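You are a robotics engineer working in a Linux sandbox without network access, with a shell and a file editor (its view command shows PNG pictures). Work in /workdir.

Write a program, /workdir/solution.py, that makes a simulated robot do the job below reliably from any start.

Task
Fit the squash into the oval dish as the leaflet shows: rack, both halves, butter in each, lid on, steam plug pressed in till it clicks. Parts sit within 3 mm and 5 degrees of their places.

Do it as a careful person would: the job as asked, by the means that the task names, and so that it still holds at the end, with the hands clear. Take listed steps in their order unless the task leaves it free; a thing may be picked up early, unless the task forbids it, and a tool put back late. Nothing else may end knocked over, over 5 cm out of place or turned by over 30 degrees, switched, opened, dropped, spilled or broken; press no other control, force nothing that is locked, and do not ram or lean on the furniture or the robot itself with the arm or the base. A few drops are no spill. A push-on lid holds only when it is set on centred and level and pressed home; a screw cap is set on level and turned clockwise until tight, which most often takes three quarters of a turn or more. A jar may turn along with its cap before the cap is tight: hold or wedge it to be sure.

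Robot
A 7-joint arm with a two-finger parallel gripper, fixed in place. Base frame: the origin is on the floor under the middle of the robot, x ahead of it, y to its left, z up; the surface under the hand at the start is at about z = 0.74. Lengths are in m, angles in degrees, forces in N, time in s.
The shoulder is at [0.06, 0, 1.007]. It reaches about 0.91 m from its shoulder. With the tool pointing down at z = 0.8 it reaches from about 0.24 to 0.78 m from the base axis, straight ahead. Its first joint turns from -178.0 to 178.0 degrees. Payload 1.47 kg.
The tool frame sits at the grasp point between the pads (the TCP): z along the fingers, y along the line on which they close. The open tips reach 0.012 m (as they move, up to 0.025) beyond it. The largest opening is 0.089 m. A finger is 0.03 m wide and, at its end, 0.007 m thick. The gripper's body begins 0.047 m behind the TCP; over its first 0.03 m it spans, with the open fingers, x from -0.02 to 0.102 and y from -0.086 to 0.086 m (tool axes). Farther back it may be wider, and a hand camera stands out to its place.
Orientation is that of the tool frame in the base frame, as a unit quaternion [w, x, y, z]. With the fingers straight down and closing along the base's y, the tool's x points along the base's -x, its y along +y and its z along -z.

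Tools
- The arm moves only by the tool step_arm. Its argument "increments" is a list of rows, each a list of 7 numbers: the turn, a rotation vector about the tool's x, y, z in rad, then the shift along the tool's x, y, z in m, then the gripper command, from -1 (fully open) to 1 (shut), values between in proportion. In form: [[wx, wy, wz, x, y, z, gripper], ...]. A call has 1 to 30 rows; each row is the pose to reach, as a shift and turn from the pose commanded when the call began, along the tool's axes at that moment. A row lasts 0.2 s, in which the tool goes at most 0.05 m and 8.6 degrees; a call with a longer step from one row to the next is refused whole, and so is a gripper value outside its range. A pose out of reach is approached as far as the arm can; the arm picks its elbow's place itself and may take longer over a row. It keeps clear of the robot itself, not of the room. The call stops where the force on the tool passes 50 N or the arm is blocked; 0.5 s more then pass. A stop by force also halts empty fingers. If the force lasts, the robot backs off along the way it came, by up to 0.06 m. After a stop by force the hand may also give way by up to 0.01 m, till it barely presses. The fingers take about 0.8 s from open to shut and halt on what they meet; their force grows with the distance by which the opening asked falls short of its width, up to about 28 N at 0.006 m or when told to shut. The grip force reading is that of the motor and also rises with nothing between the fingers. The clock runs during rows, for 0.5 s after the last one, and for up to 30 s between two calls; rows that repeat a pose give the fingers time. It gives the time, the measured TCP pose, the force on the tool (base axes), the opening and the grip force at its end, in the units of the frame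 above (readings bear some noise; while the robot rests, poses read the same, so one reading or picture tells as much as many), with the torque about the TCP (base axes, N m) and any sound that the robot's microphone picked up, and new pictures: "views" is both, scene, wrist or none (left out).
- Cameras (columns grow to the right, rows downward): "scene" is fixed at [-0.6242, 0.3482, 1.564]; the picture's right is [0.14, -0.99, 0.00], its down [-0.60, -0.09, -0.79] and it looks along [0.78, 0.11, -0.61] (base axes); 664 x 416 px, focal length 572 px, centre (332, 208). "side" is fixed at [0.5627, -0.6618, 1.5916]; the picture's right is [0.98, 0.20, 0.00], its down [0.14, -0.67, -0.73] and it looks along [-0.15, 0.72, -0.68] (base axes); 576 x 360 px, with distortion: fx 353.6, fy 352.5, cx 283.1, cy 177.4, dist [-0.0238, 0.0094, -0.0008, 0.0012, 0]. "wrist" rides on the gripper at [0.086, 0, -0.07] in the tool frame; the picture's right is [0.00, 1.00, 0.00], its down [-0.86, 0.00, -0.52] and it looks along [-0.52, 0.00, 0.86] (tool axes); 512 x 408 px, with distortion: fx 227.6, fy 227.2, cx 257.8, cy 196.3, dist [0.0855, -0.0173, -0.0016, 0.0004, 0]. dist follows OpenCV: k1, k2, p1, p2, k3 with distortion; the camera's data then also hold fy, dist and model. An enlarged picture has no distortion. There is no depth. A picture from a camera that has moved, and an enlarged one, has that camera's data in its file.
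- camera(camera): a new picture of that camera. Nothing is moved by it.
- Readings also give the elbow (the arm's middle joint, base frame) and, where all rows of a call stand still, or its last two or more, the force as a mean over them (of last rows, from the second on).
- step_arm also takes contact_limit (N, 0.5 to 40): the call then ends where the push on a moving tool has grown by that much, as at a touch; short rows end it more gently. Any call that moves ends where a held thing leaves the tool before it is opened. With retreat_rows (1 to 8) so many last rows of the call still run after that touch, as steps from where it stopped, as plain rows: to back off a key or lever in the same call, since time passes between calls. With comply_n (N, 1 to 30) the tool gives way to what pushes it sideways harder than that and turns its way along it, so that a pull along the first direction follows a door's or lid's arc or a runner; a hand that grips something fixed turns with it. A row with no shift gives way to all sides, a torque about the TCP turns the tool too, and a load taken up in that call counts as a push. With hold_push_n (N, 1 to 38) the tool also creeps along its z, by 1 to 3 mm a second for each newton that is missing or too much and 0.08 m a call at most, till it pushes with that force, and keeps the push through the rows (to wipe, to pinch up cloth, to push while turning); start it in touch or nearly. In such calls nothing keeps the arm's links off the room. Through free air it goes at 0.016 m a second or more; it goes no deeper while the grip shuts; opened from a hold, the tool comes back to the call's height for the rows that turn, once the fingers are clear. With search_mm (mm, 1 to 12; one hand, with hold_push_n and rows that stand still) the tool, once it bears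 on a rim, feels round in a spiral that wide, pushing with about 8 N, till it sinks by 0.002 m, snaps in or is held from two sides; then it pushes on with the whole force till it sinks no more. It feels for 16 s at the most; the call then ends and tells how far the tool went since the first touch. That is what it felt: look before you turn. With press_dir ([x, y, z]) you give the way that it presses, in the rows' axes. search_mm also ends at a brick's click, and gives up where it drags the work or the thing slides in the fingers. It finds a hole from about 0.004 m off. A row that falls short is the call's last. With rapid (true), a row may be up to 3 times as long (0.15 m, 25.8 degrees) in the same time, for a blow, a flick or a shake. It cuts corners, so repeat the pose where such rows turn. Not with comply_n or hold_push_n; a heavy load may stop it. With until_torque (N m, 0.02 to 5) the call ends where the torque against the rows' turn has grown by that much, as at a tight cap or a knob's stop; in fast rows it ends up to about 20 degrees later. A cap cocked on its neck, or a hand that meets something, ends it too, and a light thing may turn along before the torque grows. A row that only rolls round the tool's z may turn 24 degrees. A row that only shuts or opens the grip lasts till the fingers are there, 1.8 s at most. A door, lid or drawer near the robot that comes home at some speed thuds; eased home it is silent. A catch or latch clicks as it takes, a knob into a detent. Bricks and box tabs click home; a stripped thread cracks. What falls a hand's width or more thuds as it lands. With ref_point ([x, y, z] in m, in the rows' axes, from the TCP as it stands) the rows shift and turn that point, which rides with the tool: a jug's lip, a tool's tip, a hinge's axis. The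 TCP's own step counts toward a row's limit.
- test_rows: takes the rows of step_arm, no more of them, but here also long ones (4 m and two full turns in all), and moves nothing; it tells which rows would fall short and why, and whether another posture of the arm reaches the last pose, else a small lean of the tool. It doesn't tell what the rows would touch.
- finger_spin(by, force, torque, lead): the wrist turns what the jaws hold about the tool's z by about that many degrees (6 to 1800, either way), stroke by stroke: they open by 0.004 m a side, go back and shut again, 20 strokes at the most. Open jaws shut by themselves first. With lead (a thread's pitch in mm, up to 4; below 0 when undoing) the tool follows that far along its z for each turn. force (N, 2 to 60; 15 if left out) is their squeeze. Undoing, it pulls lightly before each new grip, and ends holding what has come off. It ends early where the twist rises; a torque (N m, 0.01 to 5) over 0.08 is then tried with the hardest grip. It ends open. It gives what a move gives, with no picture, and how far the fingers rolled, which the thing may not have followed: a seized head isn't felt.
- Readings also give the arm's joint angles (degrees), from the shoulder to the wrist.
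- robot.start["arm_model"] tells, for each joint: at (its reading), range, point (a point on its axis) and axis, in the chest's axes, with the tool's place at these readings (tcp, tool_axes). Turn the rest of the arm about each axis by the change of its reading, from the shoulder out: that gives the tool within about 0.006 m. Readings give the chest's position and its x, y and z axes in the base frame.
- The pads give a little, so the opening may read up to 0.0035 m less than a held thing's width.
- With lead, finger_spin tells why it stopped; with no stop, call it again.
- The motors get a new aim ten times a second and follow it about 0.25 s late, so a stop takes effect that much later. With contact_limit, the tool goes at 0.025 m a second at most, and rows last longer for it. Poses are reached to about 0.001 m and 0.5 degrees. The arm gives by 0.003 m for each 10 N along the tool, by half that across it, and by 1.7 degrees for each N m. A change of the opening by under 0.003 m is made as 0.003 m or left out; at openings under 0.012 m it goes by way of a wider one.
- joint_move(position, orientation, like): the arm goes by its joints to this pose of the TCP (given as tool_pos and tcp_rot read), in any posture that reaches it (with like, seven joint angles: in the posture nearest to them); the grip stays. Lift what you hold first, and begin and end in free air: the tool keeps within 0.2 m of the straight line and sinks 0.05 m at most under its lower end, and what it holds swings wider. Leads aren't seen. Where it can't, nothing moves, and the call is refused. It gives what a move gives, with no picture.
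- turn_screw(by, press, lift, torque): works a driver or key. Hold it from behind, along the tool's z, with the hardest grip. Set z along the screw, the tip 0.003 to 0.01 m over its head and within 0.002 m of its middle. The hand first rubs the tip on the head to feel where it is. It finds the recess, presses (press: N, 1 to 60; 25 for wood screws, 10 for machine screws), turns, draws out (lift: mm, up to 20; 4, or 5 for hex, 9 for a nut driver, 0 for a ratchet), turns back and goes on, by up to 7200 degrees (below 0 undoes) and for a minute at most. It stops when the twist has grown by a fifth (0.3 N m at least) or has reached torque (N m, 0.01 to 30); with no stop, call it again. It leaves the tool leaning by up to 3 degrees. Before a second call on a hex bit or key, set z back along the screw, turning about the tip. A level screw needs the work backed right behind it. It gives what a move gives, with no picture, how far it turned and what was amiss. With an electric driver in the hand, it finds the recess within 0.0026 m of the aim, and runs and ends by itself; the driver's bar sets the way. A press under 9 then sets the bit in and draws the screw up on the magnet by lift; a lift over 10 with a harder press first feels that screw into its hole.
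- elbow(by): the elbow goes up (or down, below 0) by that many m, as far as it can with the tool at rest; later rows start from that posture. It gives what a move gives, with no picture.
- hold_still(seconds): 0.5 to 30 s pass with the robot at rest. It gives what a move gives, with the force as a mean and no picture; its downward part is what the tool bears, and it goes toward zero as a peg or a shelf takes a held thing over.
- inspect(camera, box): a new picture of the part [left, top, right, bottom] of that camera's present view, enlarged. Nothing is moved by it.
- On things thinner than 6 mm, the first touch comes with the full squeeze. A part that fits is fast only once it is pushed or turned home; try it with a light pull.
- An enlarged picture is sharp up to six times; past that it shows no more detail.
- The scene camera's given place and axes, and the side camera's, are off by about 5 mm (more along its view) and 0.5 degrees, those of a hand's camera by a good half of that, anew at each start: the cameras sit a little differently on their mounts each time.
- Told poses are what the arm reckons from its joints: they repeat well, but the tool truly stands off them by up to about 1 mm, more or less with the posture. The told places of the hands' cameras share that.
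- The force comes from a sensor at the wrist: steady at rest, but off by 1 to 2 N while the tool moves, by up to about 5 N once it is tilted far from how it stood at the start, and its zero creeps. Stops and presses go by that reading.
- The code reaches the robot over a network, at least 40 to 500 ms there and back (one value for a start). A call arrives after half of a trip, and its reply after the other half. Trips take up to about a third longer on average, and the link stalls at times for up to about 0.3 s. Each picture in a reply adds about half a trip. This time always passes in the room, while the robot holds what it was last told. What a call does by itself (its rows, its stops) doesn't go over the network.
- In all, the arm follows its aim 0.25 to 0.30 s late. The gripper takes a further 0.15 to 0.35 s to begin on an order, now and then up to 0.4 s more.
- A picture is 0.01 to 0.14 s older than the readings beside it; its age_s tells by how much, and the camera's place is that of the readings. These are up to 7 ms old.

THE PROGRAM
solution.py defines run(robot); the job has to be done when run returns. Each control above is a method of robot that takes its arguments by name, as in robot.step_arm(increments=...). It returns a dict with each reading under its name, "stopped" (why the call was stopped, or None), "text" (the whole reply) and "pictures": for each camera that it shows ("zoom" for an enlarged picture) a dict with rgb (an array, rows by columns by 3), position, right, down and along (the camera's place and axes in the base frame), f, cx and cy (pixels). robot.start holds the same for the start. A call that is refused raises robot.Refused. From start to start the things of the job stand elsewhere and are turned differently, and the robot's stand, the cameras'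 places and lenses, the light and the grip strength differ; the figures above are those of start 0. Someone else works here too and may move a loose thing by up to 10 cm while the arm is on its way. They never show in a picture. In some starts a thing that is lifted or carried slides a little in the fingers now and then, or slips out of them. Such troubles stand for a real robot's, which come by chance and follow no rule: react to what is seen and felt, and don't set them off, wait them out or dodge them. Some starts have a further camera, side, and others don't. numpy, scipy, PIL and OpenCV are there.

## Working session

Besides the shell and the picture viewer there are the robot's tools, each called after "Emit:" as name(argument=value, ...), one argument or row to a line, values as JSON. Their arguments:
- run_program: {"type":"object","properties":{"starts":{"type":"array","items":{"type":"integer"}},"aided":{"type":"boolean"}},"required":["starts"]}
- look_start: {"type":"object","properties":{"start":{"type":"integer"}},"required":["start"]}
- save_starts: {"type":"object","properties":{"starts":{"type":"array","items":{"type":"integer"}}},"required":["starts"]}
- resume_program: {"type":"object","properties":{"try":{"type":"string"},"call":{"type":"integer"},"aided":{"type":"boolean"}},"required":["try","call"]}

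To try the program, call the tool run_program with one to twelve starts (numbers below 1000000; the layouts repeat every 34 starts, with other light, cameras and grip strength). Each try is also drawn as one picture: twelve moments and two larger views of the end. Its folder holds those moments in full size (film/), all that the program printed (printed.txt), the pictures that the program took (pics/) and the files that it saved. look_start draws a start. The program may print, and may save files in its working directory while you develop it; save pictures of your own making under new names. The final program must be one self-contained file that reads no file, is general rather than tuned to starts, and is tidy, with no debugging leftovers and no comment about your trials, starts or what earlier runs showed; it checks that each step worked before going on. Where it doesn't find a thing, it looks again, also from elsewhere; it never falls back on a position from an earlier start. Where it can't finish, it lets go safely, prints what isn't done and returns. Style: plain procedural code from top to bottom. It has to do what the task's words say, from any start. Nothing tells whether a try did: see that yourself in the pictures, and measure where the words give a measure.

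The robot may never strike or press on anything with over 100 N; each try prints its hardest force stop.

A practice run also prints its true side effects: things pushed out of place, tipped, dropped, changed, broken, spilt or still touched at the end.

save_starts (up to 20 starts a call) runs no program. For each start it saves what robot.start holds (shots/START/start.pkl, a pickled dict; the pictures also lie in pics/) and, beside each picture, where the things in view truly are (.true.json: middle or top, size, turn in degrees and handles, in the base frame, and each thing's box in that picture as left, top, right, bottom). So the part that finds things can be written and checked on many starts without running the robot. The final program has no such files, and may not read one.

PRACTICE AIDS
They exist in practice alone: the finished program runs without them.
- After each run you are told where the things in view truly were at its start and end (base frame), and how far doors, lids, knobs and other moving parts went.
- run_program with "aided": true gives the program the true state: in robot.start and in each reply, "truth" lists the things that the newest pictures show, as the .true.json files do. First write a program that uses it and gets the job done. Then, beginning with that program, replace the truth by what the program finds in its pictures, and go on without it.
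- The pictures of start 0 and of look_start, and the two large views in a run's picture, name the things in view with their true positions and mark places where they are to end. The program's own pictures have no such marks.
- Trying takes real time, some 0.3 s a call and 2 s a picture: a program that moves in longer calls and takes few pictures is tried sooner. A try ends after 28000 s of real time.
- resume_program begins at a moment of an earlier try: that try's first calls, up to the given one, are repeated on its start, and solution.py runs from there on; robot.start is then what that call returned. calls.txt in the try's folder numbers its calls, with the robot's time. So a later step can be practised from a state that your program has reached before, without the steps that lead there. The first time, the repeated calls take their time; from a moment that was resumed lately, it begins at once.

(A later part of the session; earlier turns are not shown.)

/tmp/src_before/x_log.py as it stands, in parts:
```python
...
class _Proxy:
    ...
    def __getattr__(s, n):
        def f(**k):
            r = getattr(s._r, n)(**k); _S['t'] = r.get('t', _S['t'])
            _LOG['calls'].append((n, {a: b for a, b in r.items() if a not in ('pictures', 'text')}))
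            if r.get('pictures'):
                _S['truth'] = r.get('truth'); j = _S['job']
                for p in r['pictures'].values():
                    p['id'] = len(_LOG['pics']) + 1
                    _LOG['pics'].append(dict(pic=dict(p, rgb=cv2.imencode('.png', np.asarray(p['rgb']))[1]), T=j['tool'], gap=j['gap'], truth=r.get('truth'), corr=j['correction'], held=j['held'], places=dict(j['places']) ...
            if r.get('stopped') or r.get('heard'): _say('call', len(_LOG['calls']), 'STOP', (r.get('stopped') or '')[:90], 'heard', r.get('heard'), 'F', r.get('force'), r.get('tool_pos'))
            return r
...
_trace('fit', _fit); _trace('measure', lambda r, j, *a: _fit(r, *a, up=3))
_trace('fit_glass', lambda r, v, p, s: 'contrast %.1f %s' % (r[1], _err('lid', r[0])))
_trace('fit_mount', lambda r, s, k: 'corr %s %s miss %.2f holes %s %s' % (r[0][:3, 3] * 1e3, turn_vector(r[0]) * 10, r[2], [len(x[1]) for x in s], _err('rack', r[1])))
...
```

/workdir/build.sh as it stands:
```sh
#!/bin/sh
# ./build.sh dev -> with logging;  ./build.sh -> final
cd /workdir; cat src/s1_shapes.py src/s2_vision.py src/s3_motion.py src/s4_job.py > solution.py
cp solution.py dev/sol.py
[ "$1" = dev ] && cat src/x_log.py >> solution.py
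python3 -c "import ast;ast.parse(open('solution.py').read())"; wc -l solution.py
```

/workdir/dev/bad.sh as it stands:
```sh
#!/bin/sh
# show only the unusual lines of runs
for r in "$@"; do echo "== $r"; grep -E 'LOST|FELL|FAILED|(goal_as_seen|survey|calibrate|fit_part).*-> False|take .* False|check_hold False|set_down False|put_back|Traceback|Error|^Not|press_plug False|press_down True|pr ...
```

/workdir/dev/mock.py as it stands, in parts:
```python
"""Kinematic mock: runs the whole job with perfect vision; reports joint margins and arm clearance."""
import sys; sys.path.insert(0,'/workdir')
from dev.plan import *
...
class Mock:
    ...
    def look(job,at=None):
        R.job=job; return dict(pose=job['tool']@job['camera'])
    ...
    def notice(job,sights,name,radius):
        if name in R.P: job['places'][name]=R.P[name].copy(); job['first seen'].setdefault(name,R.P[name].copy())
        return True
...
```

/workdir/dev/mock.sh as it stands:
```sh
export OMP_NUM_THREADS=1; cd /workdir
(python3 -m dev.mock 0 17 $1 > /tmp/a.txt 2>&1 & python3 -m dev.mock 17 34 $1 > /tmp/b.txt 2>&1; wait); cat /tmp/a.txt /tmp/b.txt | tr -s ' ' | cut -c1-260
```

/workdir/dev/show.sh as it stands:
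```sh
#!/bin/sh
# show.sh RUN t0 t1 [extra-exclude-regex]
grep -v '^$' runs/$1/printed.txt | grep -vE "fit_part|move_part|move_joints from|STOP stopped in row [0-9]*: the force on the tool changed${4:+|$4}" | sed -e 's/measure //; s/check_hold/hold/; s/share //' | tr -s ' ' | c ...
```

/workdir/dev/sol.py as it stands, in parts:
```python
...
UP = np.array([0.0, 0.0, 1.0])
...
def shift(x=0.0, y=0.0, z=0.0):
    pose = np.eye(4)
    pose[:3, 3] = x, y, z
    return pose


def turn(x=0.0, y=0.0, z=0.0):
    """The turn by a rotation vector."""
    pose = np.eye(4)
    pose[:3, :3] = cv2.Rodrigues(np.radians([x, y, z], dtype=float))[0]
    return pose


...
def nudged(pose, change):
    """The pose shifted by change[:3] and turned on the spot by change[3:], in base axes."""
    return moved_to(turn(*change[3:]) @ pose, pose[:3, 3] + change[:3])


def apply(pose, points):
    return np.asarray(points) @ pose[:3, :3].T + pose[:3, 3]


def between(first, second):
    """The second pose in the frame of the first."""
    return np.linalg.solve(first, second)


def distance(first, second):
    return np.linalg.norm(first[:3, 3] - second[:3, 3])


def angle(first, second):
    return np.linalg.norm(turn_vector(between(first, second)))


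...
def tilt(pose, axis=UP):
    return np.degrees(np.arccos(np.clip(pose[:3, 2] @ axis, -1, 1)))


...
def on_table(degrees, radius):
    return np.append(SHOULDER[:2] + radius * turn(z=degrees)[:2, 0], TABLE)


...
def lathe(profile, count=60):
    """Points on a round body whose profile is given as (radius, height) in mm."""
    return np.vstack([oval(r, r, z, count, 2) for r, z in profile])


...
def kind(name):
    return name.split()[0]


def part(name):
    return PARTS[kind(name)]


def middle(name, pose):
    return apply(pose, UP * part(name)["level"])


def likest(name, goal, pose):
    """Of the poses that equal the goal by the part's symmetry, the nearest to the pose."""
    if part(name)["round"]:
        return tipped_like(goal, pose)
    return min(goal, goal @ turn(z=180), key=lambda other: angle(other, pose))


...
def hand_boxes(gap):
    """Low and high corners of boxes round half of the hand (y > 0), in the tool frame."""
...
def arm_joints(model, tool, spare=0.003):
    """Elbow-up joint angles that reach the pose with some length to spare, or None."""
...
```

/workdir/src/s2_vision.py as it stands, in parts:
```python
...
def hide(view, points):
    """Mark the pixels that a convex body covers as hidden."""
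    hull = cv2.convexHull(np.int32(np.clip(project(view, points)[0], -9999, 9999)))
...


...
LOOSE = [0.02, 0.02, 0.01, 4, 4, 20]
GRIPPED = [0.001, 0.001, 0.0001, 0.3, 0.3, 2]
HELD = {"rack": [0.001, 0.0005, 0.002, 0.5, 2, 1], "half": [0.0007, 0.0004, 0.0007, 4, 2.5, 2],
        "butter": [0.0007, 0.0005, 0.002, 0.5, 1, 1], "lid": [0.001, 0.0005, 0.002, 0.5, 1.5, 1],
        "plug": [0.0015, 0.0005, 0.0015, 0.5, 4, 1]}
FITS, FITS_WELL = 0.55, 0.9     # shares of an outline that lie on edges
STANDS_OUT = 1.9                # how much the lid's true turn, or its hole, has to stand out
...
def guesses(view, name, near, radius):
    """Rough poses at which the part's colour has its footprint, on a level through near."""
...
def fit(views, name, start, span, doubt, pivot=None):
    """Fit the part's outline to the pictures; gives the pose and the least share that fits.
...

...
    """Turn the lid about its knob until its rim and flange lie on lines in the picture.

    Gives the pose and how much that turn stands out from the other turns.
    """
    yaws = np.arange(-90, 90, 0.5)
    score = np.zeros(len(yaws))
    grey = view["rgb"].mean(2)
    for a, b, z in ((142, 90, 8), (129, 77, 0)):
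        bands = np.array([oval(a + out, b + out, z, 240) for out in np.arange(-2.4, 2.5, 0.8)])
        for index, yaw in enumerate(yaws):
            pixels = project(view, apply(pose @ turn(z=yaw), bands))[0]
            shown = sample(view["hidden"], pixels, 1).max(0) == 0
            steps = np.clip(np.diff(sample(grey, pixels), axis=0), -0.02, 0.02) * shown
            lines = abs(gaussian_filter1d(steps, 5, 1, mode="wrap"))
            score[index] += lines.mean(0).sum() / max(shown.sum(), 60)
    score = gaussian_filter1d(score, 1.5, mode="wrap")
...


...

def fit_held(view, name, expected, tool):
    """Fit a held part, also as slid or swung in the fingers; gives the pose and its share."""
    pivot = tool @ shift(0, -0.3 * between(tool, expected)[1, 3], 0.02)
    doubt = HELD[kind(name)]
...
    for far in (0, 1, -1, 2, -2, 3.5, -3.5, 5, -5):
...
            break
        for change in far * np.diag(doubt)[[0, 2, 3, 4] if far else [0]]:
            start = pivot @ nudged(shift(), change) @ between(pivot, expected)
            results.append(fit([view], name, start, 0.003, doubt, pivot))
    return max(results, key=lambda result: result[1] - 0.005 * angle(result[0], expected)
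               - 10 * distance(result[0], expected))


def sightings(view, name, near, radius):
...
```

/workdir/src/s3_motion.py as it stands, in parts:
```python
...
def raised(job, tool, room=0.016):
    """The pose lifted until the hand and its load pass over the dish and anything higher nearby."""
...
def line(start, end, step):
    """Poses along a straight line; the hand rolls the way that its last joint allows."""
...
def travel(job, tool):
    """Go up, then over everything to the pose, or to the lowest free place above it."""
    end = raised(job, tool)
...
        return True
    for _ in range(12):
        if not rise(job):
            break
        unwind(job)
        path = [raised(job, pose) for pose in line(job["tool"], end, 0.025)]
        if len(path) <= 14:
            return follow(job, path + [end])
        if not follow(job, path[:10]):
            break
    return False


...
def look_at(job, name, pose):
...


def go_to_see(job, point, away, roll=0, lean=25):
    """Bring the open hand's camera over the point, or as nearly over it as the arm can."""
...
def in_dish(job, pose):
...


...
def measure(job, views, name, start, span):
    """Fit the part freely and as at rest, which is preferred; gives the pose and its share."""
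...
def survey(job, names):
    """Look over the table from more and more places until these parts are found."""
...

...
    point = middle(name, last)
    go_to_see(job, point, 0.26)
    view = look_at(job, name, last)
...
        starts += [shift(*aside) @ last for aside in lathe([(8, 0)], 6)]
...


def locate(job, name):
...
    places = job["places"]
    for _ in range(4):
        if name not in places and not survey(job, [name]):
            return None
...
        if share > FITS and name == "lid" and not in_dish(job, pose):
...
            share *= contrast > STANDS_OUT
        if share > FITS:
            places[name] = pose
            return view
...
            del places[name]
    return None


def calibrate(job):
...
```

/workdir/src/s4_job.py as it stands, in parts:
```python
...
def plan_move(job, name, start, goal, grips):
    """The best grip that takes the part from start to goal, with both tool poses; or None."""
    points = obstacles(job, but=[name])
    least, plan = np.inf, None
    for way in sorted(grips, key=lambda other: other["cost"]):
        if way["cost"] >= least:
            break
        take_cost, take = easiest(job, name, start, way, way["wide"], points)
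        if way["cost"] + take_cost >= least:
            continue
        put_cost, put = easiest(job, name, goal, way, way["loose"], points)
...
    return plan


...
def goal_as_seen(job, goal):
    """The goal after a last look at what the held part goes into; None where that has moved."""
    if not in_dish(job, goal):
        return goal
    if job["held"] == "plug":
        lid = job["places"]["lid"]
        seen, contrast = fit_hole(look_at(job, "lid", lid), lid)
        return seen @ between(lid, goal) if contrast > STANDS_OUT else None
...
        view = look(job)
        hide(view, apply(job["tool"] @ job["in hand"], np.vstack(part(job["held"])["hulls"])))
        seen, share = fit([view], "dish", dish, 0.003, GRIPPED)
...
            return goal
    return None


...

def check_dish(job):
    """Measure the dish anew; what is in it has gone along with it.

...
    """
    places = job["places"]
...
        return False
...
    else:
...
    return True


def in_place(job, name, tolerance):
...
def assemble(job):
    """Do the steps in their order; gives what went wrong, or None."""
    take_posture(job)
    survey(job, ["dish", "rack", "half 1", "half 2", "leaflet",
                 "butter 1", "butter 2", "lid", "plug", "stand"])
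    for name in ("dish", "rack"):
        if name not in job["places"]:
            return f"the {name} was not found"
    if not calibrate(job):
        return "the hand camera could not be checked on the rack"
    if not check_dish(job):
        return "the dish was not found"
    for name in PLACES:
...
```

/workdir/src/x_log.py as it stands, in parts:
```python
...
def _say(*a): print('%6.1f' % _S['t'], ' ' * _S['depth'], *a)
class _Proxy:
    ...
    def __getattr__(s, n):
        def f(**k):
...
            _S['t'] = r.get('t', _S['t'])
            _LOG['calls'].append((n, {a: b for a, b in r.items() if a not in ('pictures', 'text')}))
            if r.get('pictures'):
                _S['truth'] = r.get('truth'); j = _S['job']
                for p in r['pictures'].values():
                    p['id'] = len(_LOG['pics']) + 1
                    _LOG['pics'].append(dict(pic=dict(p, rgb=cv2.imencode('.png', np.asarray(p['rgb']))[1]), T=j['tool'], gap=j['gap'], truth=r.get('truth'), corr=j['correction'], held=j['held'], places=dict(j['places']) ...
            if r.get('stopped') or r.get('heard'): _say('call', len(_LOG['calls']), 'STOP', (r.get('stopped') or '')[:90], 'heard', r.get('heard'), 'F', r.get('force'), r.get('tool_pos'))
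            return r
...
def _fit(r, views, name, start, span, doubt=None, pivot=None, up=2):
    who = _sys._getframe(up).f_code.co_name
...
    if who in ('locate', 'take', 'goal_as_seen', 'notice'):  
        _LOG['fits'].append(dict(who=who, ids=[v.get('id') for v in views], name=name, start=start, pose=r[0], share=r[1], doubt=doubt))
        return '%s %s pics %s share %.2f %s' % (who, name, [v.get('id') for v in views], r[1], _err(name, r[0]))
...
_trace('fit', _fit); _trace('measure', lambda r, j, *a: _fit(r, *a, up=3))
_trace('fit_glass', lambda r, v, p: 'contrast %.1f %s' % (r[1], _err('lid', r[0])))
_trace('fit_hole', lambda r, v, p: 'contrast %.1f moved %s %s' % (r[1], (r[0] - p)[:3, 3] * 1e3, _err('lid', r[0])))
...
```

```bash
cd /workdir && export OMP_NUM_THREADS=1 && cat > /tmp/e7.py <<'EOF'
import sys; sys.path.insert(0,'/workdir')
from dev.ed import *
fn('fit_held','''
def fit_held(view, name, expected, tool):
    """Fit a held part, also as slid or swung in the fingers; gives the pose and its share."""
    pivot = tool @ shift(0, -0.3 * between(tool, expected)[1, 3], 0.02)
    doubt = HELD[kind(name)]
    results = [fit([view], name, expected, 0.001, doubt, pivot)]
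    for far in (0, 1, -1, 2, -2, 3.5, -3.5, 5, -5):
        if results[0][1] > 0.7:
            break
        for change in far * np.diag(doubt)[[0, 2, 3, 4] if far else [0]]:
            start = pivot @ nudged(shift(), change) @ between(pivot, expected)
            results.append(fit([view], name, start, 0.003, doubt, pivot))
    return max(results, key=lambda result: result[1] - 0.005 * angle(result[0], expected)
               - 10 * distance(result[0], expected))
''')
fn('locate','''
def glance(job, name):
    """Measure the part from above where it was last; gives the view, its pose and its share."""
    last = job["places"][name]
    point = middle(name, last)
    go_to_see(job, point, 0.26)
    view = look_at(job, name, last)
    results = [measure(job, [view], name, last, 0.005)]
    if results[0][1] < FITS_WELL:
        starts = guesses(view, name, point - UP * part(name)["level"], 0.01)
        starts += [shift(*aside) @ last for aside in lathe([(8, 0)], 6)]
        results += [measure(job, [view], name, start, 0.005) for start in starts]
    return view, *max(results, key=lambda result: result[1] - 5 * distance(result[0], last))


def locate(job, name):
    """Measure the part, and search for it if it is gone; gives the view of it, or None."""
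    places = job["places"]
    for _ in range(4):
        if name not in places and not survey(job, [name]):
            return None
        view, pose, share = glance(job, name)
        if share > FITS and name == "lid" and not in_dish(job, pose):
            pose, contrast = fit_glass(look(job), pose)
            share *= contrast > STANDS_OUT
        if share > FITS:
            places[name] = pose
            return view
        if not notice(job, [(look(job), middle(name, places[name]))], name, 0.2):
            del places[name]
    return None
''')
rep('def fit_glass(view, pose, span):','def fit_glass(view, pose):')
rep('''    best = (score * (abs(yaws) <= span)).argmax()
    return pose @ turn(z=yaws[best]), score[best] / (np.median(score) + 1e-9)''','''    return pose @ turn(z=yaws[score.argmax()]), score.max() / (np.median(score) + 1e-9)''')
rep('fit_glass(view, pose, 90)','fit_glass(view, pose)')
rep("lambda r, v, p, s: 'contrast","lambda r, v, p: 'contrast")
rep("    if who in ('locate', 'take',","    who = who.replace('glance', 'locate')\n    if who in ('locate', 'take',")
fn('check_dish','''
def check_dish(job):
    """Measure the dish anew; what is in it has gone along with it.

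    The lid hides the dish's rim: a covered dish is followed by the butter, or else by the knob.
    """
    places = job["places"]
    last = {name: pose for name, pose in places.items() if in_dish(job, pose)}
    if locate(job, "lid" if "lid" in last else "dish") is None:
        return False
    if "lid" in last:
        knob = (places["lid"] - last.pop("lid"))[:2, 3] * ("lid" in job["done"])
        sights = [(name, *glance(job, name)) for name in last if kind(name) == "butter"]
        shifts = [(pose - last[name])[:2, 3] for name, _, pose, share in sights
                  if share > FITS_WELL]
        moved = shift(*np.mean(shifts or [knob], axis=0))
    else:
        moved = likest("dish", places["dish"], last["dish"]) @ np.linalg.inv(last["dish"])
    places.update({name: moved @ pose for name, pose in last.items()})
    return True
''')
rep('''    dish = job["places"]["dish"]
    view = look(job)
    hide(view, apply(job["tool"] @ job["in hand"], np.vstack(part(job["held"])["hulls"])))
    seen, share = fit([view], "dish", dish, 0.003, GRIPPED)
    return goal if share > 0.35 and distance(seen, dish) < 0.005 else None
''','''    dish, tool = job["places"]["dish"], job["tool"]
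    for back in (0, 0.04):
        travel(job, shift(*(-back * tool[:2, 0])) @ tool)
        view = look(job)
        hide(view, apply(job["tool"] @ job["in hand"], np.vstack(part(job["held"])["hulls"])))
        seen, share = fit([view], "dish", dish, 0.003, GRIPPED)
        if share > 0.35 and distance(seen, dish) < 0.005 and travel(job, tool):
            return goal
    return None
''')
rep('''    end = raised(job, tool)
    for _ in range(12):''','''    end = raised(job, tool)
    if distance(end, job["tool"]) < 0.003 and angle(end, job["tool"]) < 1:
        return True
    for _ in range(12):''')
rep('''        if way["cost"] + take_cost + put_cost < least:
            least = way["cost"] + take_cost + put_cost
            plan = dict(way, take=take, put=put, goal=goal, cost=least)
''','''        cost = way["cost"] + take_cost + put_cost
        if cost < least and all(arm_joints(job["model"], shift(z=0.08) @ tool) is not None
                                for tool in line(take, put, 0.05)[9:-9:6]):
            least, plan = cost, dict(way, take=take, put=put, goal=goal, cost=cost)
''')
rep("            r = getattr(s._r, n)(**k); _S['t']","""            try: r = getattr(s._r, n)(**k)
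            except s.Refused as e: _say('REFUSED', e); raise
            _S['t']""")
EOF
python3 /tmp/e7.py && sed -i 's/S.fit_glass=lambda v,p,s:/S.fit_glass=lambda v,p:/' dev/mock.py && sed -i "s#| tr -s ' ' | cut#| grep -v 'FELL SHORT.*90[7-9]\\\\..\\\\] lean [01] ' | tr -s ' ' | cut#" dev/bad.sh && ./build.sh dev && python3 - <<'EOF'
import sys,os; sys.path.insert(0,'/workdir')
from dev.lg import *
import dev.lg as G
for r in [x for x in sorted(os.listdir('runs')) if x[:3] in('013','015')]:
    G._c.clear(); o=r[9:]+':'
    f=next(f for f in LOG(r)['fits'] if f['who']=='locate' and f['name']=='lid' and f['pose'][2,3]>.8)
    i=f['ids'][0]; l=E(r,i); v=V(r,i); job=dict(places=l['places'])
    for n in ('butter 1','butter 2'):
        p,s=measure(job,[v],n,l['places'][n],.005); o+=' %.2f%s'%(s,(p-l['places'][n])[:2,3]*1e3)
    print(o.replace('  ',' '),end=' | ')
EOF
echo; sh dev/mock.sh | grep -E 'Not|SHORT|ASSERT|Trace|Error| 1?[0-9]\]|room 1?[0-9] ' | cut -c1-200
```

```text
1455 solution.py
1: 0.94[1.8 2.3] 0.98[-0.3 -0.3] | 13: 0.94[ 0.3 -0.2] 0.89[-0.3 0.1] | 2: 0.94[2.1 3. ] 1.00[-1. -1.5] | 3: 1.00[2.8 2. ] 0.97[-1.2 -1.5] | 7: 1.00[-0.3 0. ] 0.86[-1.5 -1.6] | 8: 0.95[ 0.1 -0. ] 0.92[-1.3 -1.7] | 10: 1.00[-1.3 1.5] 0.91[ 1.4 -1.4] | 12: 1.00[-0.5 1.3] 0.84[0.2 1.1] | 13: 0.93[0.1 0.1] 0.95[-0.5 0.3] | 14: 1.00[ 0.1 -0. ] 0.99[0.7 0.2] | 15: 0.94[ 0.8 -0.1] 0.94[ 0.1 -0.1] | 16: 1.00[2.4 2.7] 0.97[-1.5 -1.4] | 17: 0.97[2. 2.7] 0.97[-1.4 -2. ] | 5: 1.00[-0.5 -0.6] 0.94[-2.2 -2. ] | 
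13 Done t348 jm4 [ 99 54 135 32 135 86 35] room 4 (None, 6) arm 143 laid plug
```

```bash
cd /workdir
cp solution.py /tmp/solution_016.py
```

```text
(no output)
```

Emit:
run_program(
  starts=[14,5,18,19,20,21,22,23],
  aided=true,
)

```text
start 14: the program ran to its end; ended at 546 s after 336 calls; force stops 0; side effects: none; picture: runs/016_start14/film.png
truly, at the start (base frame, m): oval dish middle [0.489, 0.32, 0.777], turned -137.0 degrees; steaming rack middle [0.879, 0.014, 0.77], turned -136.0 degrees; small squash half middle [0.548, 0.117, 0.765], turned -112.0 degrees; herb butter round middle [0.318, 0.359, 0.753], turned -33.0 degrees; small squash half middle [0.75, 0.125, 0.765], turned -23.0 degrees; herb butter round middle [0.345, 0.401, 0.753], turned -33.0 degrees; domed lid middle [0.263, 0.603, 0.77], turned -162.0 degrees; steam plug middle [0.637, 0.264, 0.751], turned 64.0 degrees; butter saucer middle [0.331, 0.38, 0.744], turned 57.0 degrees; plug stand middle [0.416, 0.468, 0.747], turned -45.0 degrees
truly, at the end (base frame, m): oval dish middle [0.489, 0.32, 0.777], turned -137.0 degrees; steaming rack middle [0.489, 0.32, 0.776], turned -137.0 degrees; small squash half middle [0.535, 0.362, 0.783], turned -125.0 degrees; herb butter round middle [0.535, 0.36, 0.787], turned -3.0 degrees; small squash half middle [0.444, 0.279, 0.783], turned -52.0 degrees; herb butter round middle [0.443, 0.28, 0.787], turned -123.0 degrees; domed lid middle [0.489, 0.321, 0.837], turned -137.0 degrees; steam plug middle [0.489, 0.321, 0.87], turned -78.0 degrees; butter saucer middle [0.331, 0.38, 0.744], turned 57.0 degrees; plug stand middle [0.416, 0.468, 0.747], turned -45.0 degrees; squash leaflet middle [0.765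, 0.493, 0.873], turned -52.0 degrees

start 5: the program ran to its end; ended at 683 s after 409 calls; force stops 0; side effects: none; picture: runs/016_start5/film.png
truly, at the start (base frame, m): oval dish middle [0.553, 0.34, 0.777], turned 35.0 degrees; steaming rack middle [0.854, 0.077, 0.77], turned -139.0 degrees; small squash half middle [0.608, 0.123, 0.765], turned -140.0 degrees; herb butter round middle [0.313, 0.454, 0.753], turned -48.0 degrees; small squash half middle [0.728, 0.226, 0.765], turned -48.0 degrees; herb butter round middle [0.35, 0.488, 0.753], turned -48.0 degrees; domed lid middle [0.198, 0.657, 0.77], turned -74.0 degrees; steam plug middle [0.478, 0.477, 0.751], turned 167.0 degrees
truly, at the end (base frame, m): oval dish middle [0.553, 0.34, 0.777], turned 35.0 degrees; steaming rack middle [0.553, 0.34, 0.776], turned 35.0 degrees; small squash half middle [0.603, 0.375, 0.783], turned -155.0 degrees; herb butter round middle [0.604, 0.376, 0.787], turned -64.0 degrees; small squash half middle [0.503, 0.305, 0.783], turned 26.0 degrees; herb butter round middle [0.503, 0.304, 0.787], turned -64.0 degrees; domed lid middle [0.553, 0.341, 0.837], turned -143.0 degrees; steam plug middle [0.553, 0.341, 0.87], turned -49.0 degrees; plug stand middle [0.416, 0.539, 0.747], turned -45.0 degrees; butter saucer middle [0.332, 0.471, 0.744], turned 42.0 degrees; squash leaflet middle [0.783, 0.509, 0.873], turned -45.0 degrees

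start 18: the program ran to its end; ended at 95 s after 51 calls; force stops 0; side effects: none; picture: runs/016_start18/film.png
truly, at the start (base frame, m): oval dish middle [0.523, 0.457, 0.777], turned 49.0 degrees; steaming rack middle [0.775, 0.057, 0.77], turned 46.0 degrees; small squash half middle [0.555, 0.178, 0.765], turned 112.0 degrees; herb butter round middle [0.304, 0.481, 0.753], turned -46.0 degrees; small squash half middle [0.725, 0.328, 0.765], turned -1.0 degrees; herb butter round middle [0.34, 0.516, 0.753], turned -46.0 degrees; domed lid middle [0.18, 0.686, 0.77], turned -77.0 degrees; steam plug middle [0.377, 0.346, 0.751], turned -157.0 degrees; butter saucer middle [0.322, 0.499, 0.744], turned 44.0 degrees; plug stand middle [0.38, 0.574, 0.747], turned -45.0 degrees
truly, at the end (base frame, m): oval dish middle [0.523, 0.457, 0.777], turned 49.0 degrees; steaming rack middle [0.775, 0.057, 0.77], turned 46.0 degrees; small squash half middle [0.555, 0.178, 0.765], turned 112.0 degrees; herb butter round middle [0.304, 0.481, 0.753], turned -46.0 degrees; small squash half middle [0.725, 0.328, 0.765], turned -1.0 degrees; herb butter round middle [0.34, 0.516, 0.753], turned -46.0 degrees; domed lid middle [0.18, 0.686, 0.77], turned -77.0 degrees; steam plug middle [0.377, 0.346, 0.751], turned -157.0 degrees; holder rail middle [0.997, -0.127, 0.76], turned -45.0 degrees; holder rail middle [1.036, -0.166, 0.76], turned -45.0 degrees

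start 19: the program ran to its end; ended at 435 s after 262 calls; force stops 0; side effects: none; picture: runs/016_start19/film.png
truly, at the start (base frame, m): oval dish middle [0.407, 0.317, 0.777], turned -47.0 degrees; steaming rack middle [0.803, 0.001, 0.77], turned 109.0 degrees; small squash half middle [0.549, 0.108, 0.765], turned -116.0 degrees; herb butter round middle [0.227, 0.41, 0.753], turned -44.0 degrees; small squash half middle [0.65, 0.244, 0.765], turned -142.0 degrees; herb butter round middle [0.261, 0.446, 0.753], turned -44.0 degrees; domed lid middle [0.204, 0.651, 0.77], turned -148.0 degrees; steam plug middle [0.485, 0.445, 0.751], turned -96.0 degrees; plug stand middle [0.31, 0.504, 0.747], turned -45.0 degrees; butter saucer middle [0.244, 0.428, 0.744], turned 46.0 degrees; squash leaflet middle [0.639, 0.592, 0.873], turned -46.0 degrees
truly, at the end (base frame, m): oval dish middle [0.407, 0.317, 0.777], turned -47.0 degrees; steaming rack middle [0.407, 0.317, 0.776], turned 133.0 degrees; small squash half middle [0.365, 0.363, 0.783], turned -41.0 degrees; herb butter round middle [0.45, 0.273, 0.787], turned -14.0 degrees; small squash half middle [0.45, 0.272, 0.783], turned -156.0 degrees; herb butter round middle [0.364, 0.363, 0.787], turned -103.0 degrees; domed lid middle [0.406, 0.317, 0.837], turned 135.0 degrees; steam plug middle [0.406, 0.317, 0.87], turned -34.0 degrees; butter saucer middle [0.244, 0.428, 0.744], turned 46.0 degrees; plug stand middle [0.31, 0.504, 0.747], turned -45.0 degrees

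start 20: the program ran to its end; ended at 467 s after 294 calls; force stops 0; side effects: none; picture: runs/016_start20/film.png
truly, at the start (base frame, m): oval dish middle [0.426, 0.497, 0.777], turned -123.0 degrees; steaming rack middle [0.702, 0.159, 0.77], turned 40.0 degrees; small squash half middle [0.448, 0.217, 0.765], turned -55.0 degrees; herb butter round middle [0.153, 0.493, 0.753], turned -44.0 degrees; small squash half middle [0.619, 0.382, 0.765], turned -9.0 degrees; herb butter round middle [0.188, 0.529, 0.753], turned -44.0 degrees; domed lid middle [0.096, 0.727, 0.77], turned -43.0 degrees; steam plug middle [0.354, 0.276, 0.751], turned 101.0 degrees
truly, at the end (base frame, m): oval dish middle [0.426, 0.497, 0.777], turned -123.0 degrees; steaming rack middle [0.426, 0.498, 0.776], turned 57.0 degrees; small squash half middle [0.392, 0.446, 0.783], turned -10.0 degrees; herb butter round middle [0.46, 0.55, 0.787], turned -14.0 degrees; small squash half middle [0.46, 0.55, 0.783], turned -10.0 degrees; herb butter round middle [0.393, 0.445, 0.787], turned -84.0 degrees; domed lid middle [0.426, 0.498, 0.837], turned -124.0 degrees; steam plug middle [0.426, 0.498, 0.87], turned 153.0 degrees; plug stand middle [0.274, 0.61, 0.747], turned -45.0 degrees; butter saucer middle [0.171, 0.511, 0.744], turned 46.0 degrees; squash leaflet middle [0.649, 0.676, 0.873], turned -47.0 degrees

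start 21: the program ran to its end; ended at 563 s after 303 calls; force stops 0; side effects: none; picture: runs/016_start21/film.png
truly, at the start (base frame, m): oval dish middle [0.353, 0.316, 0.777], turned -39.0 degrees; steaming rack middle [0.673, 0.058, 0.77], turned 41.0 degrees; small squash half middle [0.519, 0.132, 0.765], turned 135.0 degrees; herb butter round middle [0.165, 0.421, 0.753], turned -33.0 degrees; small squash half middle [0.628, 0.27, 0.765], turned -141.0 degrees; herb butter round middle [0.192, 0.463, 0.753], turned -33.0 degrees; domed lid middle [0.107, 0.687, 0.77], turned 11.0 degrees; steam plug middle [0.364, 0.502, 0.751], turned -118.0 degrees; butter saucer middle [0.179, 0.442, 0.744], turned 57.0 degrees; plug stand middle [0.274, 0.539, 0.747], turned -45.0 degrees
truly, at the end (base frame, m): oval dish middle [0.353, 0.316, 0.777], turned -39.0 degrees; steaming rack middle [0.353, 0.316, 0.776], turned 141.0 degrees; small squash half middle [0.4, 0.276, 0.783], turned -167.0 degrees; herb butter round middle [0.305, 0.355, 0.787], turned -18.0 degrees; small squash half middle [0.305, 0.355, 0.783], turned -50.0 degrees; herb butter round middle [0.401, 0.276, 0.787], turned -138.0 degrees; domed lid middle [0.354, 0.316, 0.837], turned -40.0 degrees; steam plug middle [0.354, 0.316, 0.87], turned -30.0 degrees; butter saucer middle [0.179, 0.442, 0.744], turned 57.0 degrees; plug stand middle [0.274, 0.539, 0.747], turned -45.0 degrees

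start 22: the program ran to its end; ended at 604 s after 345 calls; force stops 0; side effects: none; picture: runs/016_start22/film.png
truly, at the start (base frame, m): oval dish middle [0.421, 0.397, 0.777], turned -48.0 degrees; steaming rack middle [0.694, 0.074, 0.77], turned -151.0 degrees; small squash half middle [0.504, 0.147, 0.765], turned -52.0 degrees; herb butter round middle [0.18, 0.46, 0.753], turned -56.0 degrees; small squash half middle [0.623, 0.277, 0.765], turned 49.0 degrees; herb butter round middle [0.222, 0.488, 0.753], turned -56.0 degrees; domed lid middle [0.106, 0.69, 0.77], turned -101.0 degrees; steam plug middle [0.436, 0.587, 0.751], turned 169.0 degrees
truly, at the end (base frame, m): oval dish middle [0.421, 0.397, 0.777], turned -48.0 degrees; steaming rack middle [0.421, 0.397, 0.776], turned -49.0 degrees; small squash half middle [0.462, 0.35, 0.783], turned -38.0 degrees; herb butter round middle [0.379, 0.442, 0.787], turned -26.0 degrees; small squash half middle [0.38, 0.442, 0.783], turned 122.0 degrees; herb butter round middle [0.462, 0.35, 0.787], turned -26.0 degrees; domed lid middle [0.423, 0.397, 0.837], turned 133.0 degrees; steam plug middle [0.423, 0.397, 0.87], turned -55.0 degrees; butter saucer middle [0.201, 0.474, 0.744], turned 34.0 degrees; plug stand middle [0.31, 0.574, 0.747], turned -45.0 degrees

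start 23: the program ran to its end; ended at 443 s after 279 calls; force stops 0; side effects: none; picture: runs/016_start23/film.png
truly, at the start (base frame, m): oval dish middle [0.431, 0.335, 0.777], turned 139.0 degrees; steaming rack middle [0.76, -0.01, 0.77], turned -32.0 degrees; small squash half middle [0.351, 0.161, 0.765], turned 145.0 degrees; herb butter round middle [0.164, 0.362, 0.753], turned -41.0 degrees; small squash half middle [0.605, 0.162, 0.765], turned 43.0 degrees; herb butter round middle [0.197, 0.4, 0.753], turned -41.0 degrees; domed lid middle [0.093, 0.637, 0.77], turned 77.0 degrees; steam plug middle [0.243, 0.228, 0.751], turned -126.0 degrees; butter saucer middle [0.18, 0.381, 0.744], turned 49.0 degrees; plug stand middle [0.274, 0.468, 0.747], turned -45.0 degrees
truly, at the end (base frame, m): oval dish middle [0.431, 0.335, 0.777], turned 139.0 degrees; steaming rack middle [0.431, 0.335, 0.776], turned -41.0 degrees; small squash half middle [0.477, 0.294, 0.783], turned 114.0 degrees; herb butter round middle [0.384, 0.376, 0.787], turned -41.0 degrees; small squash half middle [0.383, 0.375, 0.783], turned 134.0 degrees; herb butter round middle [0.478, 0.295, 0.787], turned -26.0 degrees; domed lid middle [0.433, 0.335, 0.837], turned -39.0 degrees; steam plug middle [0.433, 0.335, 0.87], turned 106.0 degrees; plug stand middle [0.274, 0.468, 0.747], turned -45.0 degrees; butter saucer middle [0.18, 0.381, 0.744], turned 49.0 degrees; squash leaflet middle [0.702, 0.431, 0.873], turned -56.0 degrees
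```

```bash
cd /workdir && sh dev/bad.sh $(ls runs | grep ^016)
```

```text
== 016_start14
 71.0 check_hold False pic 15 gap 0.0319 [880.5 12.5 863.8] tilt 3.9 ERR [-0.5 0.5 33.8] ttilt 0 dyaw -1.7 inhand [-30.5
 75.0 put_back -> None
 122.3 move_joints FAILED [484. 310.8 928.5] lean 45 roll 8
 151.7 in_place rack False off [ 1.2 -1.8 0. ]
 272.9 locate BETTER butter 1 [318.4 358.8 753. ] tilt 0.0 ERR [ 0.4 -0.2 -0. ] ttilt 0
 313.1 locate BETTER butter 2 [346. 400.5 753. ] tilt 0.0 ERR [ 1. -0.5 -0. ] ttilt 0
== 016_start18
 91.5 fit_part rack -> False
Not done: rack, half 1, half 2, butter 1, butter 2, lid, plug, click (rack could not be brought to its place).
== 016_start19
 277.9 locate BETTER lid [203.8 651.4 770.3] tilt 0.0 ERR [-0.2 0.4 0.3] ttilt 0 dyaw -1.0
 295.5 check_hold False pic 69 gap 0.056 LOST
== 016_start20
 95.6 locate BETTER rack [425.9 497.9 776. ] tilt 0.0 ERR [-0.1 -0.1 0. ] ttilt 0 dyaw 0.2
 213.5 locate BETTER butter 2 [187.5 529.4 753. ] tilt 0.0 ERR [-0.5 0.4 -0. ] ttilt 0
 314.7 take plug False gap 0.0325 grip 0.0 call 199 [38.5, 2.0, 1.5, 146.7, 14.5, 28.1, 106.5]
== 016_start21
 167.3 take half 2 False gap 0.0395 grip 0.1 call 84 [17.5, 22.2, 4.7, 109.6, -9.7, 56.3, 58.1]
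 207.4 check_hold False pic 40 gap 0.0304 LOST
 218.7 locate BETTER half 2 [523.3 175.7 765. ] tilt 0.0 ERR [-0.7 -0.3 0. ] ttilt 0
 261.3 in_place half 2 False off [1.8 2.2 0.1]
== 016_start22
 85.9 goal_as_seen -> False
 98.1 put_back -> None
 138.2 check_hold False pic 24 gap 0.026 LOST
 150.7 locate BETTER rack [732.5 143.1 770. ] tilt 0.0 ERR [-0.5 -1.9 0. ] ttilt 0 dyaw -0.4
 234.1 in_place half 1 False off [1.9 0.2 0.1]
== 016_start23
== 016_start5
 99.8 set_down False off [-0.7 0.5 11.5] F [1.4 0.8 1.2] [15.8, 46.0, 4.9, 83.3, 41.9, 71.7, -127.4]
 122.8 put_back -> None
 155.0 take rack False gap 0.0358 grip 0.1 call 81 [24.0, 71.2, -23.3, 44.0, -25.2, 50.4, 82.2]
 170.2 locate BETTER rack [912.2 100.3 770. ] tilt 0.0 ERR [0.2 1.3 0. ] ttilt 0 dyaw 0.4
 253.6 set_down False off [-0.3 -0.2 12.3] F [-1.4 -0.5 -2.5] [56.6, 45.9, -8.6, 84.1, -40.2, 70.0, 125.1]
 268.6 put_back -> None
 634.6 press_down True depth 5.5 F [2.2 2. 1.8]
```

```bash
cd /workdir && export OMP_NUM_THREADS=1 && W=150 sh dev/show.sh 016_start18 0 100 'notice (half|butter|lid|plug|stand|dish)|fit_glass' | grep -v 'notice rack.*1.00' | head -16; echo; W=150 sh dev/show.sh 016_start22 75 87 'fit_held' | tail -4; echo;  W=150 sh dev/show.sh 016_start5 55 100 'fit_held|take rack pics|locate' | tail -7; grep -h REFUSED runs/016*/printed.txt | cut -c1-250 | head -2
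```

```text
 14.6 fit_leaflet [460. 487.2 740. ] yaw -41[]
 53.6 survey ['dish', 'rack', 'half 1', 'half 2', 'leaflet', 'butter 1', 'butter 2', 'lid', 'plug', 'stand'] -> True
 69.5 notice rack pics [16] 0.99 [778.5 57.8 770. ] tilt 0.0 ERR [3.5 0.8 0. ] ttilt 0 dyaw -0.0
 71.6 notice rack pics [17] 0.99 [778.1 57.2 770. ] tilt 0.0 ERR [3.1 0.2 0. ] ttilt 0 dyaw -0.1
 79.8 fit_mount corr [0.5 2. 2.4] [-1. -3.7 -0.9] miss 0.23 holes [31, 26, 31, 31, 31, 32] [775.3 57.5 770. ] tilt 0.0 ERR [0.3 0.5 0. ] ttilt 0 dyaw 
 79.8 calibrate -> True
 85.8 locate dish pics [20] 1.00 [522.3 457.9 777. ] tilt 0.0 ERR [-0.7 0.9 0. ] ttilt 0 dyaw 0.1
 91.5 locate rack pics [21] 1.00 [775.2 57.4 770.1] tilt 0.0 ERR [0.2 0.4 0.1] ttilt 0 dyaw -0.0
 91.5 in_place rack False off [ 252.9 -400.4 -5.9]
 91.5 plan_move rack NONE
 91.5 in_place rack False off [ 252.9 -400.4 -5.9]
Not done: rack, half 1, half 2, butter 1, butter 2, lid, plug, click (rack could not be brought to its place).
real 75 s cpu 9 s calls 51 pics 21

 83.6 hold True pic 16 gap 0.008 [421.7 395.5 860.5] tilt 0.2 ERR [-0.3 -1.5 -0.5] ttilt 1 dyaw -0.4 inhand [12. 0. 52.8]
 83.6 fit goal_as_seen dish pics [17] 0.00 [422.1 395.1 776.9] tilt 0.0 ERR [ 1.1 -1.9 -0.1] ttilt 0 dyaw -0.6
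 85.9 fit goal_as_seen dish pics [18] 0.00 [422.1 395.1 776.9] tilt 0.0 ERR [ 1.1 -1.9 -0.1] ttilt 0 dyaw -0.6
 85.9 goal_as_seen -> False

 66.7 take rack True gap 0.008 grip 27.9 call 37 [22.4, 74.4, -17.4, 42.8, -36.9, 50.7, 89.7]
 69.2 hold True pic 15 gap 0.008 [853.6 79.8 864.3] tilt 3.2 ERR [-1.4 0.8 0.3] ttilt 1 dyaw -0.1 inhand [-30.8 1.5 42.8]
 82.6 hold True pic 16 gap 0.008 [551.1 341.1 859.9] tilt 0.2 ERR [ 1.1 0.1 -0.1] ttilt 3 dyaw -0.2 inhand [-30.8 1.5 42.8]
 82.6 fit goal_as_seen dish pics [17] 0.00 [552.4 341.2 776.9] tilt 0.0 ERR [-0.6 1.2 -0.1] ttilt 0 dyaw 0.5
 88.1 fit goal_as_seen dish pics [18] 1.00 [551.5 342.7 776.9] tilt 0.2 ERR [-1.5 2.7 -0.1] ttilt 0 dyaw 0.7
 93.6 hold True pic 19 gap 0.008 [552.1 341.8 788.3] tilt 0.4 ERR [1.1 0.8 0.3] ttilt 3 dyaw -0.4 inhand [-30.8 1.5 42.8]
 99.8 set_down False off [-0.7 0.5 11.5] F [1.4 0.8 1.2] [15.8, 46.0, 4.9, 83.3, 41.9, 71.7, -127.4]
 122.3      REFUSED it found no way there; nothing moved
```

```bash
cd /workdir && export OMP_NUM_THREADS=1 && python3 -m dev.lg 4 340 016_start18 2 3 016_start22 17 18; grep -E 'notice' runs/016_start18/printed.txt | grep -v 'notice rack' | sed -e 's/measure notice//; s/tilt.*ERR/E/' | tr -s ' ' | cut -c1-90 | head -12
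```

```text
 14.6 dish pics [2] share 1.00 [526.8 458.9 777. ] E [3.8 1.9 0. ] ttilt 0 dyaw -0.3
 14.6 half 1 pics [3] share 1.00 [557.7 176.6 765. ] E [ 2.7 -1.4 0. ] ttilt 0
 14.6 half 2 pics [3] share 1.00 [557.7 176.6 765. ] E [ 2.7 -1.4 0. ] ttilt 0
 14.6 half 2 pics [2] share 1.00 [731.3 327.8 765. ] E [ 6.3 -0.2 0. ] ttilt 0
 14.6 butter 1 pics [2] share 0.86 [307.5 482.3 753. ] E [ 3.5 1.3 -0. ] ttilt 0
 14.6 butter 2 pics [2] share 0.86 [307.5 482.3 753. ] E [ 3.5 1.3 -0. ] ttilt 0
 14.6 butter 2 pics [1] share 0.89 [308.5 481.9 749. ] E [ 4.5 0.9 -4. ] ttilt 0
 14.6 lid pics [1] share 1.00 [181.3 688.3 770.3] E [1.3 2.3 0.3] ttilt 0 dyaw -1.0
 14.6 plug pics [2] share 0.81 [380.3 345.9 751. ] E [ 3.3 -0.1 -0. ] ttilt 90
 30.0 butter 2 pics [6] share 0.91 [308.2 485.8 749. ] E [ 4.2 4.8 -4. ] ttilt 0
 30.0 butter 2 pics [7] share 0.96 [313. 487.4 749. ] E [ 9. 6.4 -4. ] ttilt 0
 53.6 butter 2 pics [10] share 0.94 [302.9 481.1 749. ] E [-1.1 0.1 -4. ] ttilt 0
```

View /tmp/m1.png

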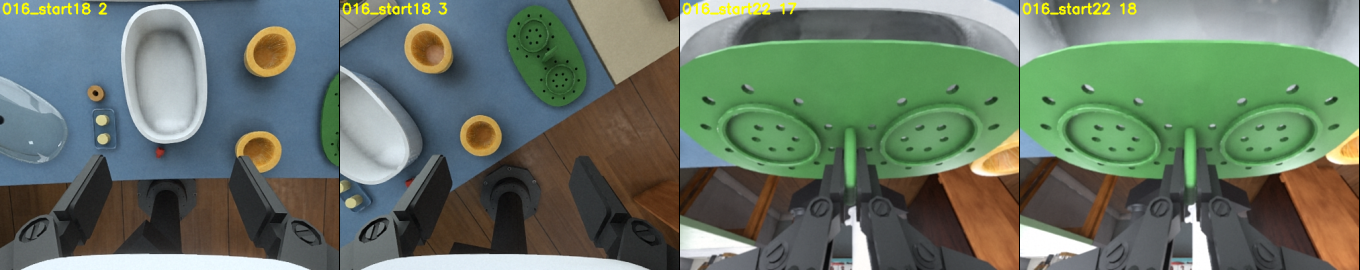

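```bash
cd /workdir && export OMP_NUM_THREADS=1 && grep -h fit_leaflet runs/01[356]*/printed.txt | sed -E 's/.*fit_leaflet//; s/ 740\. *//; s/, 0.873//; s/yaw //' | tr -d '[](),' | tr -s ' ' | tr '\n' ';'; echo; grep -v '^$' runs/016_start5/printed.txt | awk '$1+0>=89 && $1+0<=100 || $1+0>=243 && $1+0<=254 || /plan_move rack take/ || (/set_down True/ && !k++)' | grep -E 'STOP|plan_move|set_down|hold' | sed -e 's/: the force.*heard None//' | tr -s ' ' | cut -c1-135; python3 - <<'EOF'
import sys,os; sys.path.insert(0,'/workdir')
from dev.lg import *
r='016_start5'; l=E(r,19); D=apply(l['places']['dish'],part('dish')['body']); 
for dz in (0,-.012):
    loc=apply(np.linalg.inv(shift(z=dz)@l['T']),D); loc[:,1]=abs(loc[:,1]); print('clear',np.array([np.linalg.norm(loc-np.clip(loc,*b),axis=1).min() for b in hand_boxes(.008)])*1e3)
r='016_start18'
for i in (1,2,6):
    v=V(r,i); l=E(r,i); o=''
    for g in guesses(v,'butter',on_table(45+32*(i==1),.58),.33):
        p,s=fit([v],'butter',g,.006,LOOSE); o+=' %s t%.0f %.2f z%.0f;'%(np.int32(g[:2,3]*1e3),tilt(g),s,p[2,3]*1e3)
    print(i,o)
EOF
```

```text
 735.4 562.1 -420.738 0.566 -42.0; 699.6 562.2 -460.702 0.565 -45.0; 618.2 624.8 -480.623 0.63 -48.0; 781.2 553.8 -46; 726.5 608.6 -400.725 0.602 -39.0; 715.4 597.4 -400.727 0.596 -40.0; 654.6 578.3 -520.657 0.58 -52.0; 796.8 481.3 -490.809 0.48 -48.0; 699.6 562.2 -460.702 0.565 -45.0; 758.1 488.7 -520.765 0.493 -52.0; 683. 568.7 -500.681 0.574 -49.0; 777. 440. -480.78 0.442 -47.0; 572.9 694.8 -450.566 0.707 -45.0; 775.6 506.5 -440.783 0.509 -45.0; 759.1 487.4 -530.765 0.493 -52.0; 460. 487.2 -41; 634.1 581.5 -460.639 0.592 -46.0; 643.3 677. -460.649 0.676 -47.0; 621.3 530.1 -490.623 0.532 -49.0; 612.3 691. -370.615 0.69 -37.0; 694.9 425.1 -570.702 0.431 -56.0; 776.8 509.3 -450.783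 0.509 -45.0;
 49.1 plan_move rack take [849.6 84.2 791.9] lean 45 roll -55 put [556.4 335.6 797.7] lean 45 roll 91 w 8
 93.6 check_hold True pic 19 gap 0.008 [552.1 341.8 788.3] tilt 0.4 ERR [1.1 0.8 0.3] ttilt 3 dyaw -0.4 inhand [-30.8 1.5 42.8]
 97.0 call 54 STOP stopped in row 12 F [1.4, 0.6, 1.9] [0.5562, 0.3345, 0.801]
 98.7 call 55 STOP stopped in row 5 F [1.2, 1.1, 2.7] [0.5573, 0.3331, 0.8007]
 99.8 set_down False off [-0.7 0.5 11.5] F [1.4 0.8 1.2] [15.8, 46.0, 4.9, 83.3, 41.9, 71.7, -127.4]
 146.4 plan_move rack take [851.4 84.9 791.9] lean 45 roll -55 put [548.4 346.2 797.8] lean 45 roll -90 w 8
 170.2 plan_move rack take [847.9 82.3 791.8] lean 45 roll -55 put [548.1 346. 797.7] lean 45 roll -90 w 8
 170.2 plan_move rack take [905.9 94.8 789.8] lean 60 roll 35 put [846.1 71.6 789.8] lean 60 roll 36 w 29
 196.3 set_down True off [0.5 0.2 2.3] F [ 0.2 -0.2 -0.5] [-33.7, 77.6, 56.1, 75.4, 11.9, 8.8, -83.8]
 215.1 plan_move rack take [848.3 82.9 791.9] lean 45 roll -54 put [548. 346.3 797.7] lean 45 roll -90 w 8
 247.1 check_hold True pic 40 gap 0.008 [552. 340.5 787.7] tilt 0.2 ERR [-2. 1.5 -0.3] ttilt 4 dyaw 0.3 inhand [-31.2 0.8 43.2]
 250.8 call 136 STOP stopped in row 12 F [-0.8, -0.8, -2.4] [0.5476, 0.3493, 0.8015]
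 252.5 call 137 STOP stopped in row 5 F [-1.1, -0.9, -0.8] [0.5472, 0.3492, 0.8017]
 253.6 set_down False off [-0.3 -0.2 12.3] F [-1.4 -0.5 -2.5] [56.6, 45.9, -8.6, 84.1, -40.2, 70.0, 125.1]
 285.6 plan_move rack take [850.1 83.3 791.9] lean 45 roll -54 put [556.5 335.3 797.7] lean 45 roll 92 w 8
clear [62.1 49.3 34.2 40.9 38.8 19.9 21.3 39.8 18.3 50.4]
clear [61.4 48.1 28.7 32.4 30.4 11.4  9.3 29.9  9.8 41.5]
1  [308 481] t0 0.89 z738; [345 516] t0 0.71 z739; [314 487] t90 0.67 z747; [345 527] t90 0.72 z739;
2  [340 518] t0 0.86 z739; [303 483] t0 0.89 z742; [350 522] t90 0.55 z740; [313 487] t90 0.57 z746;
6  [306 481] t0 0.91 z741; [309 486] t90 0.40 z745;
```

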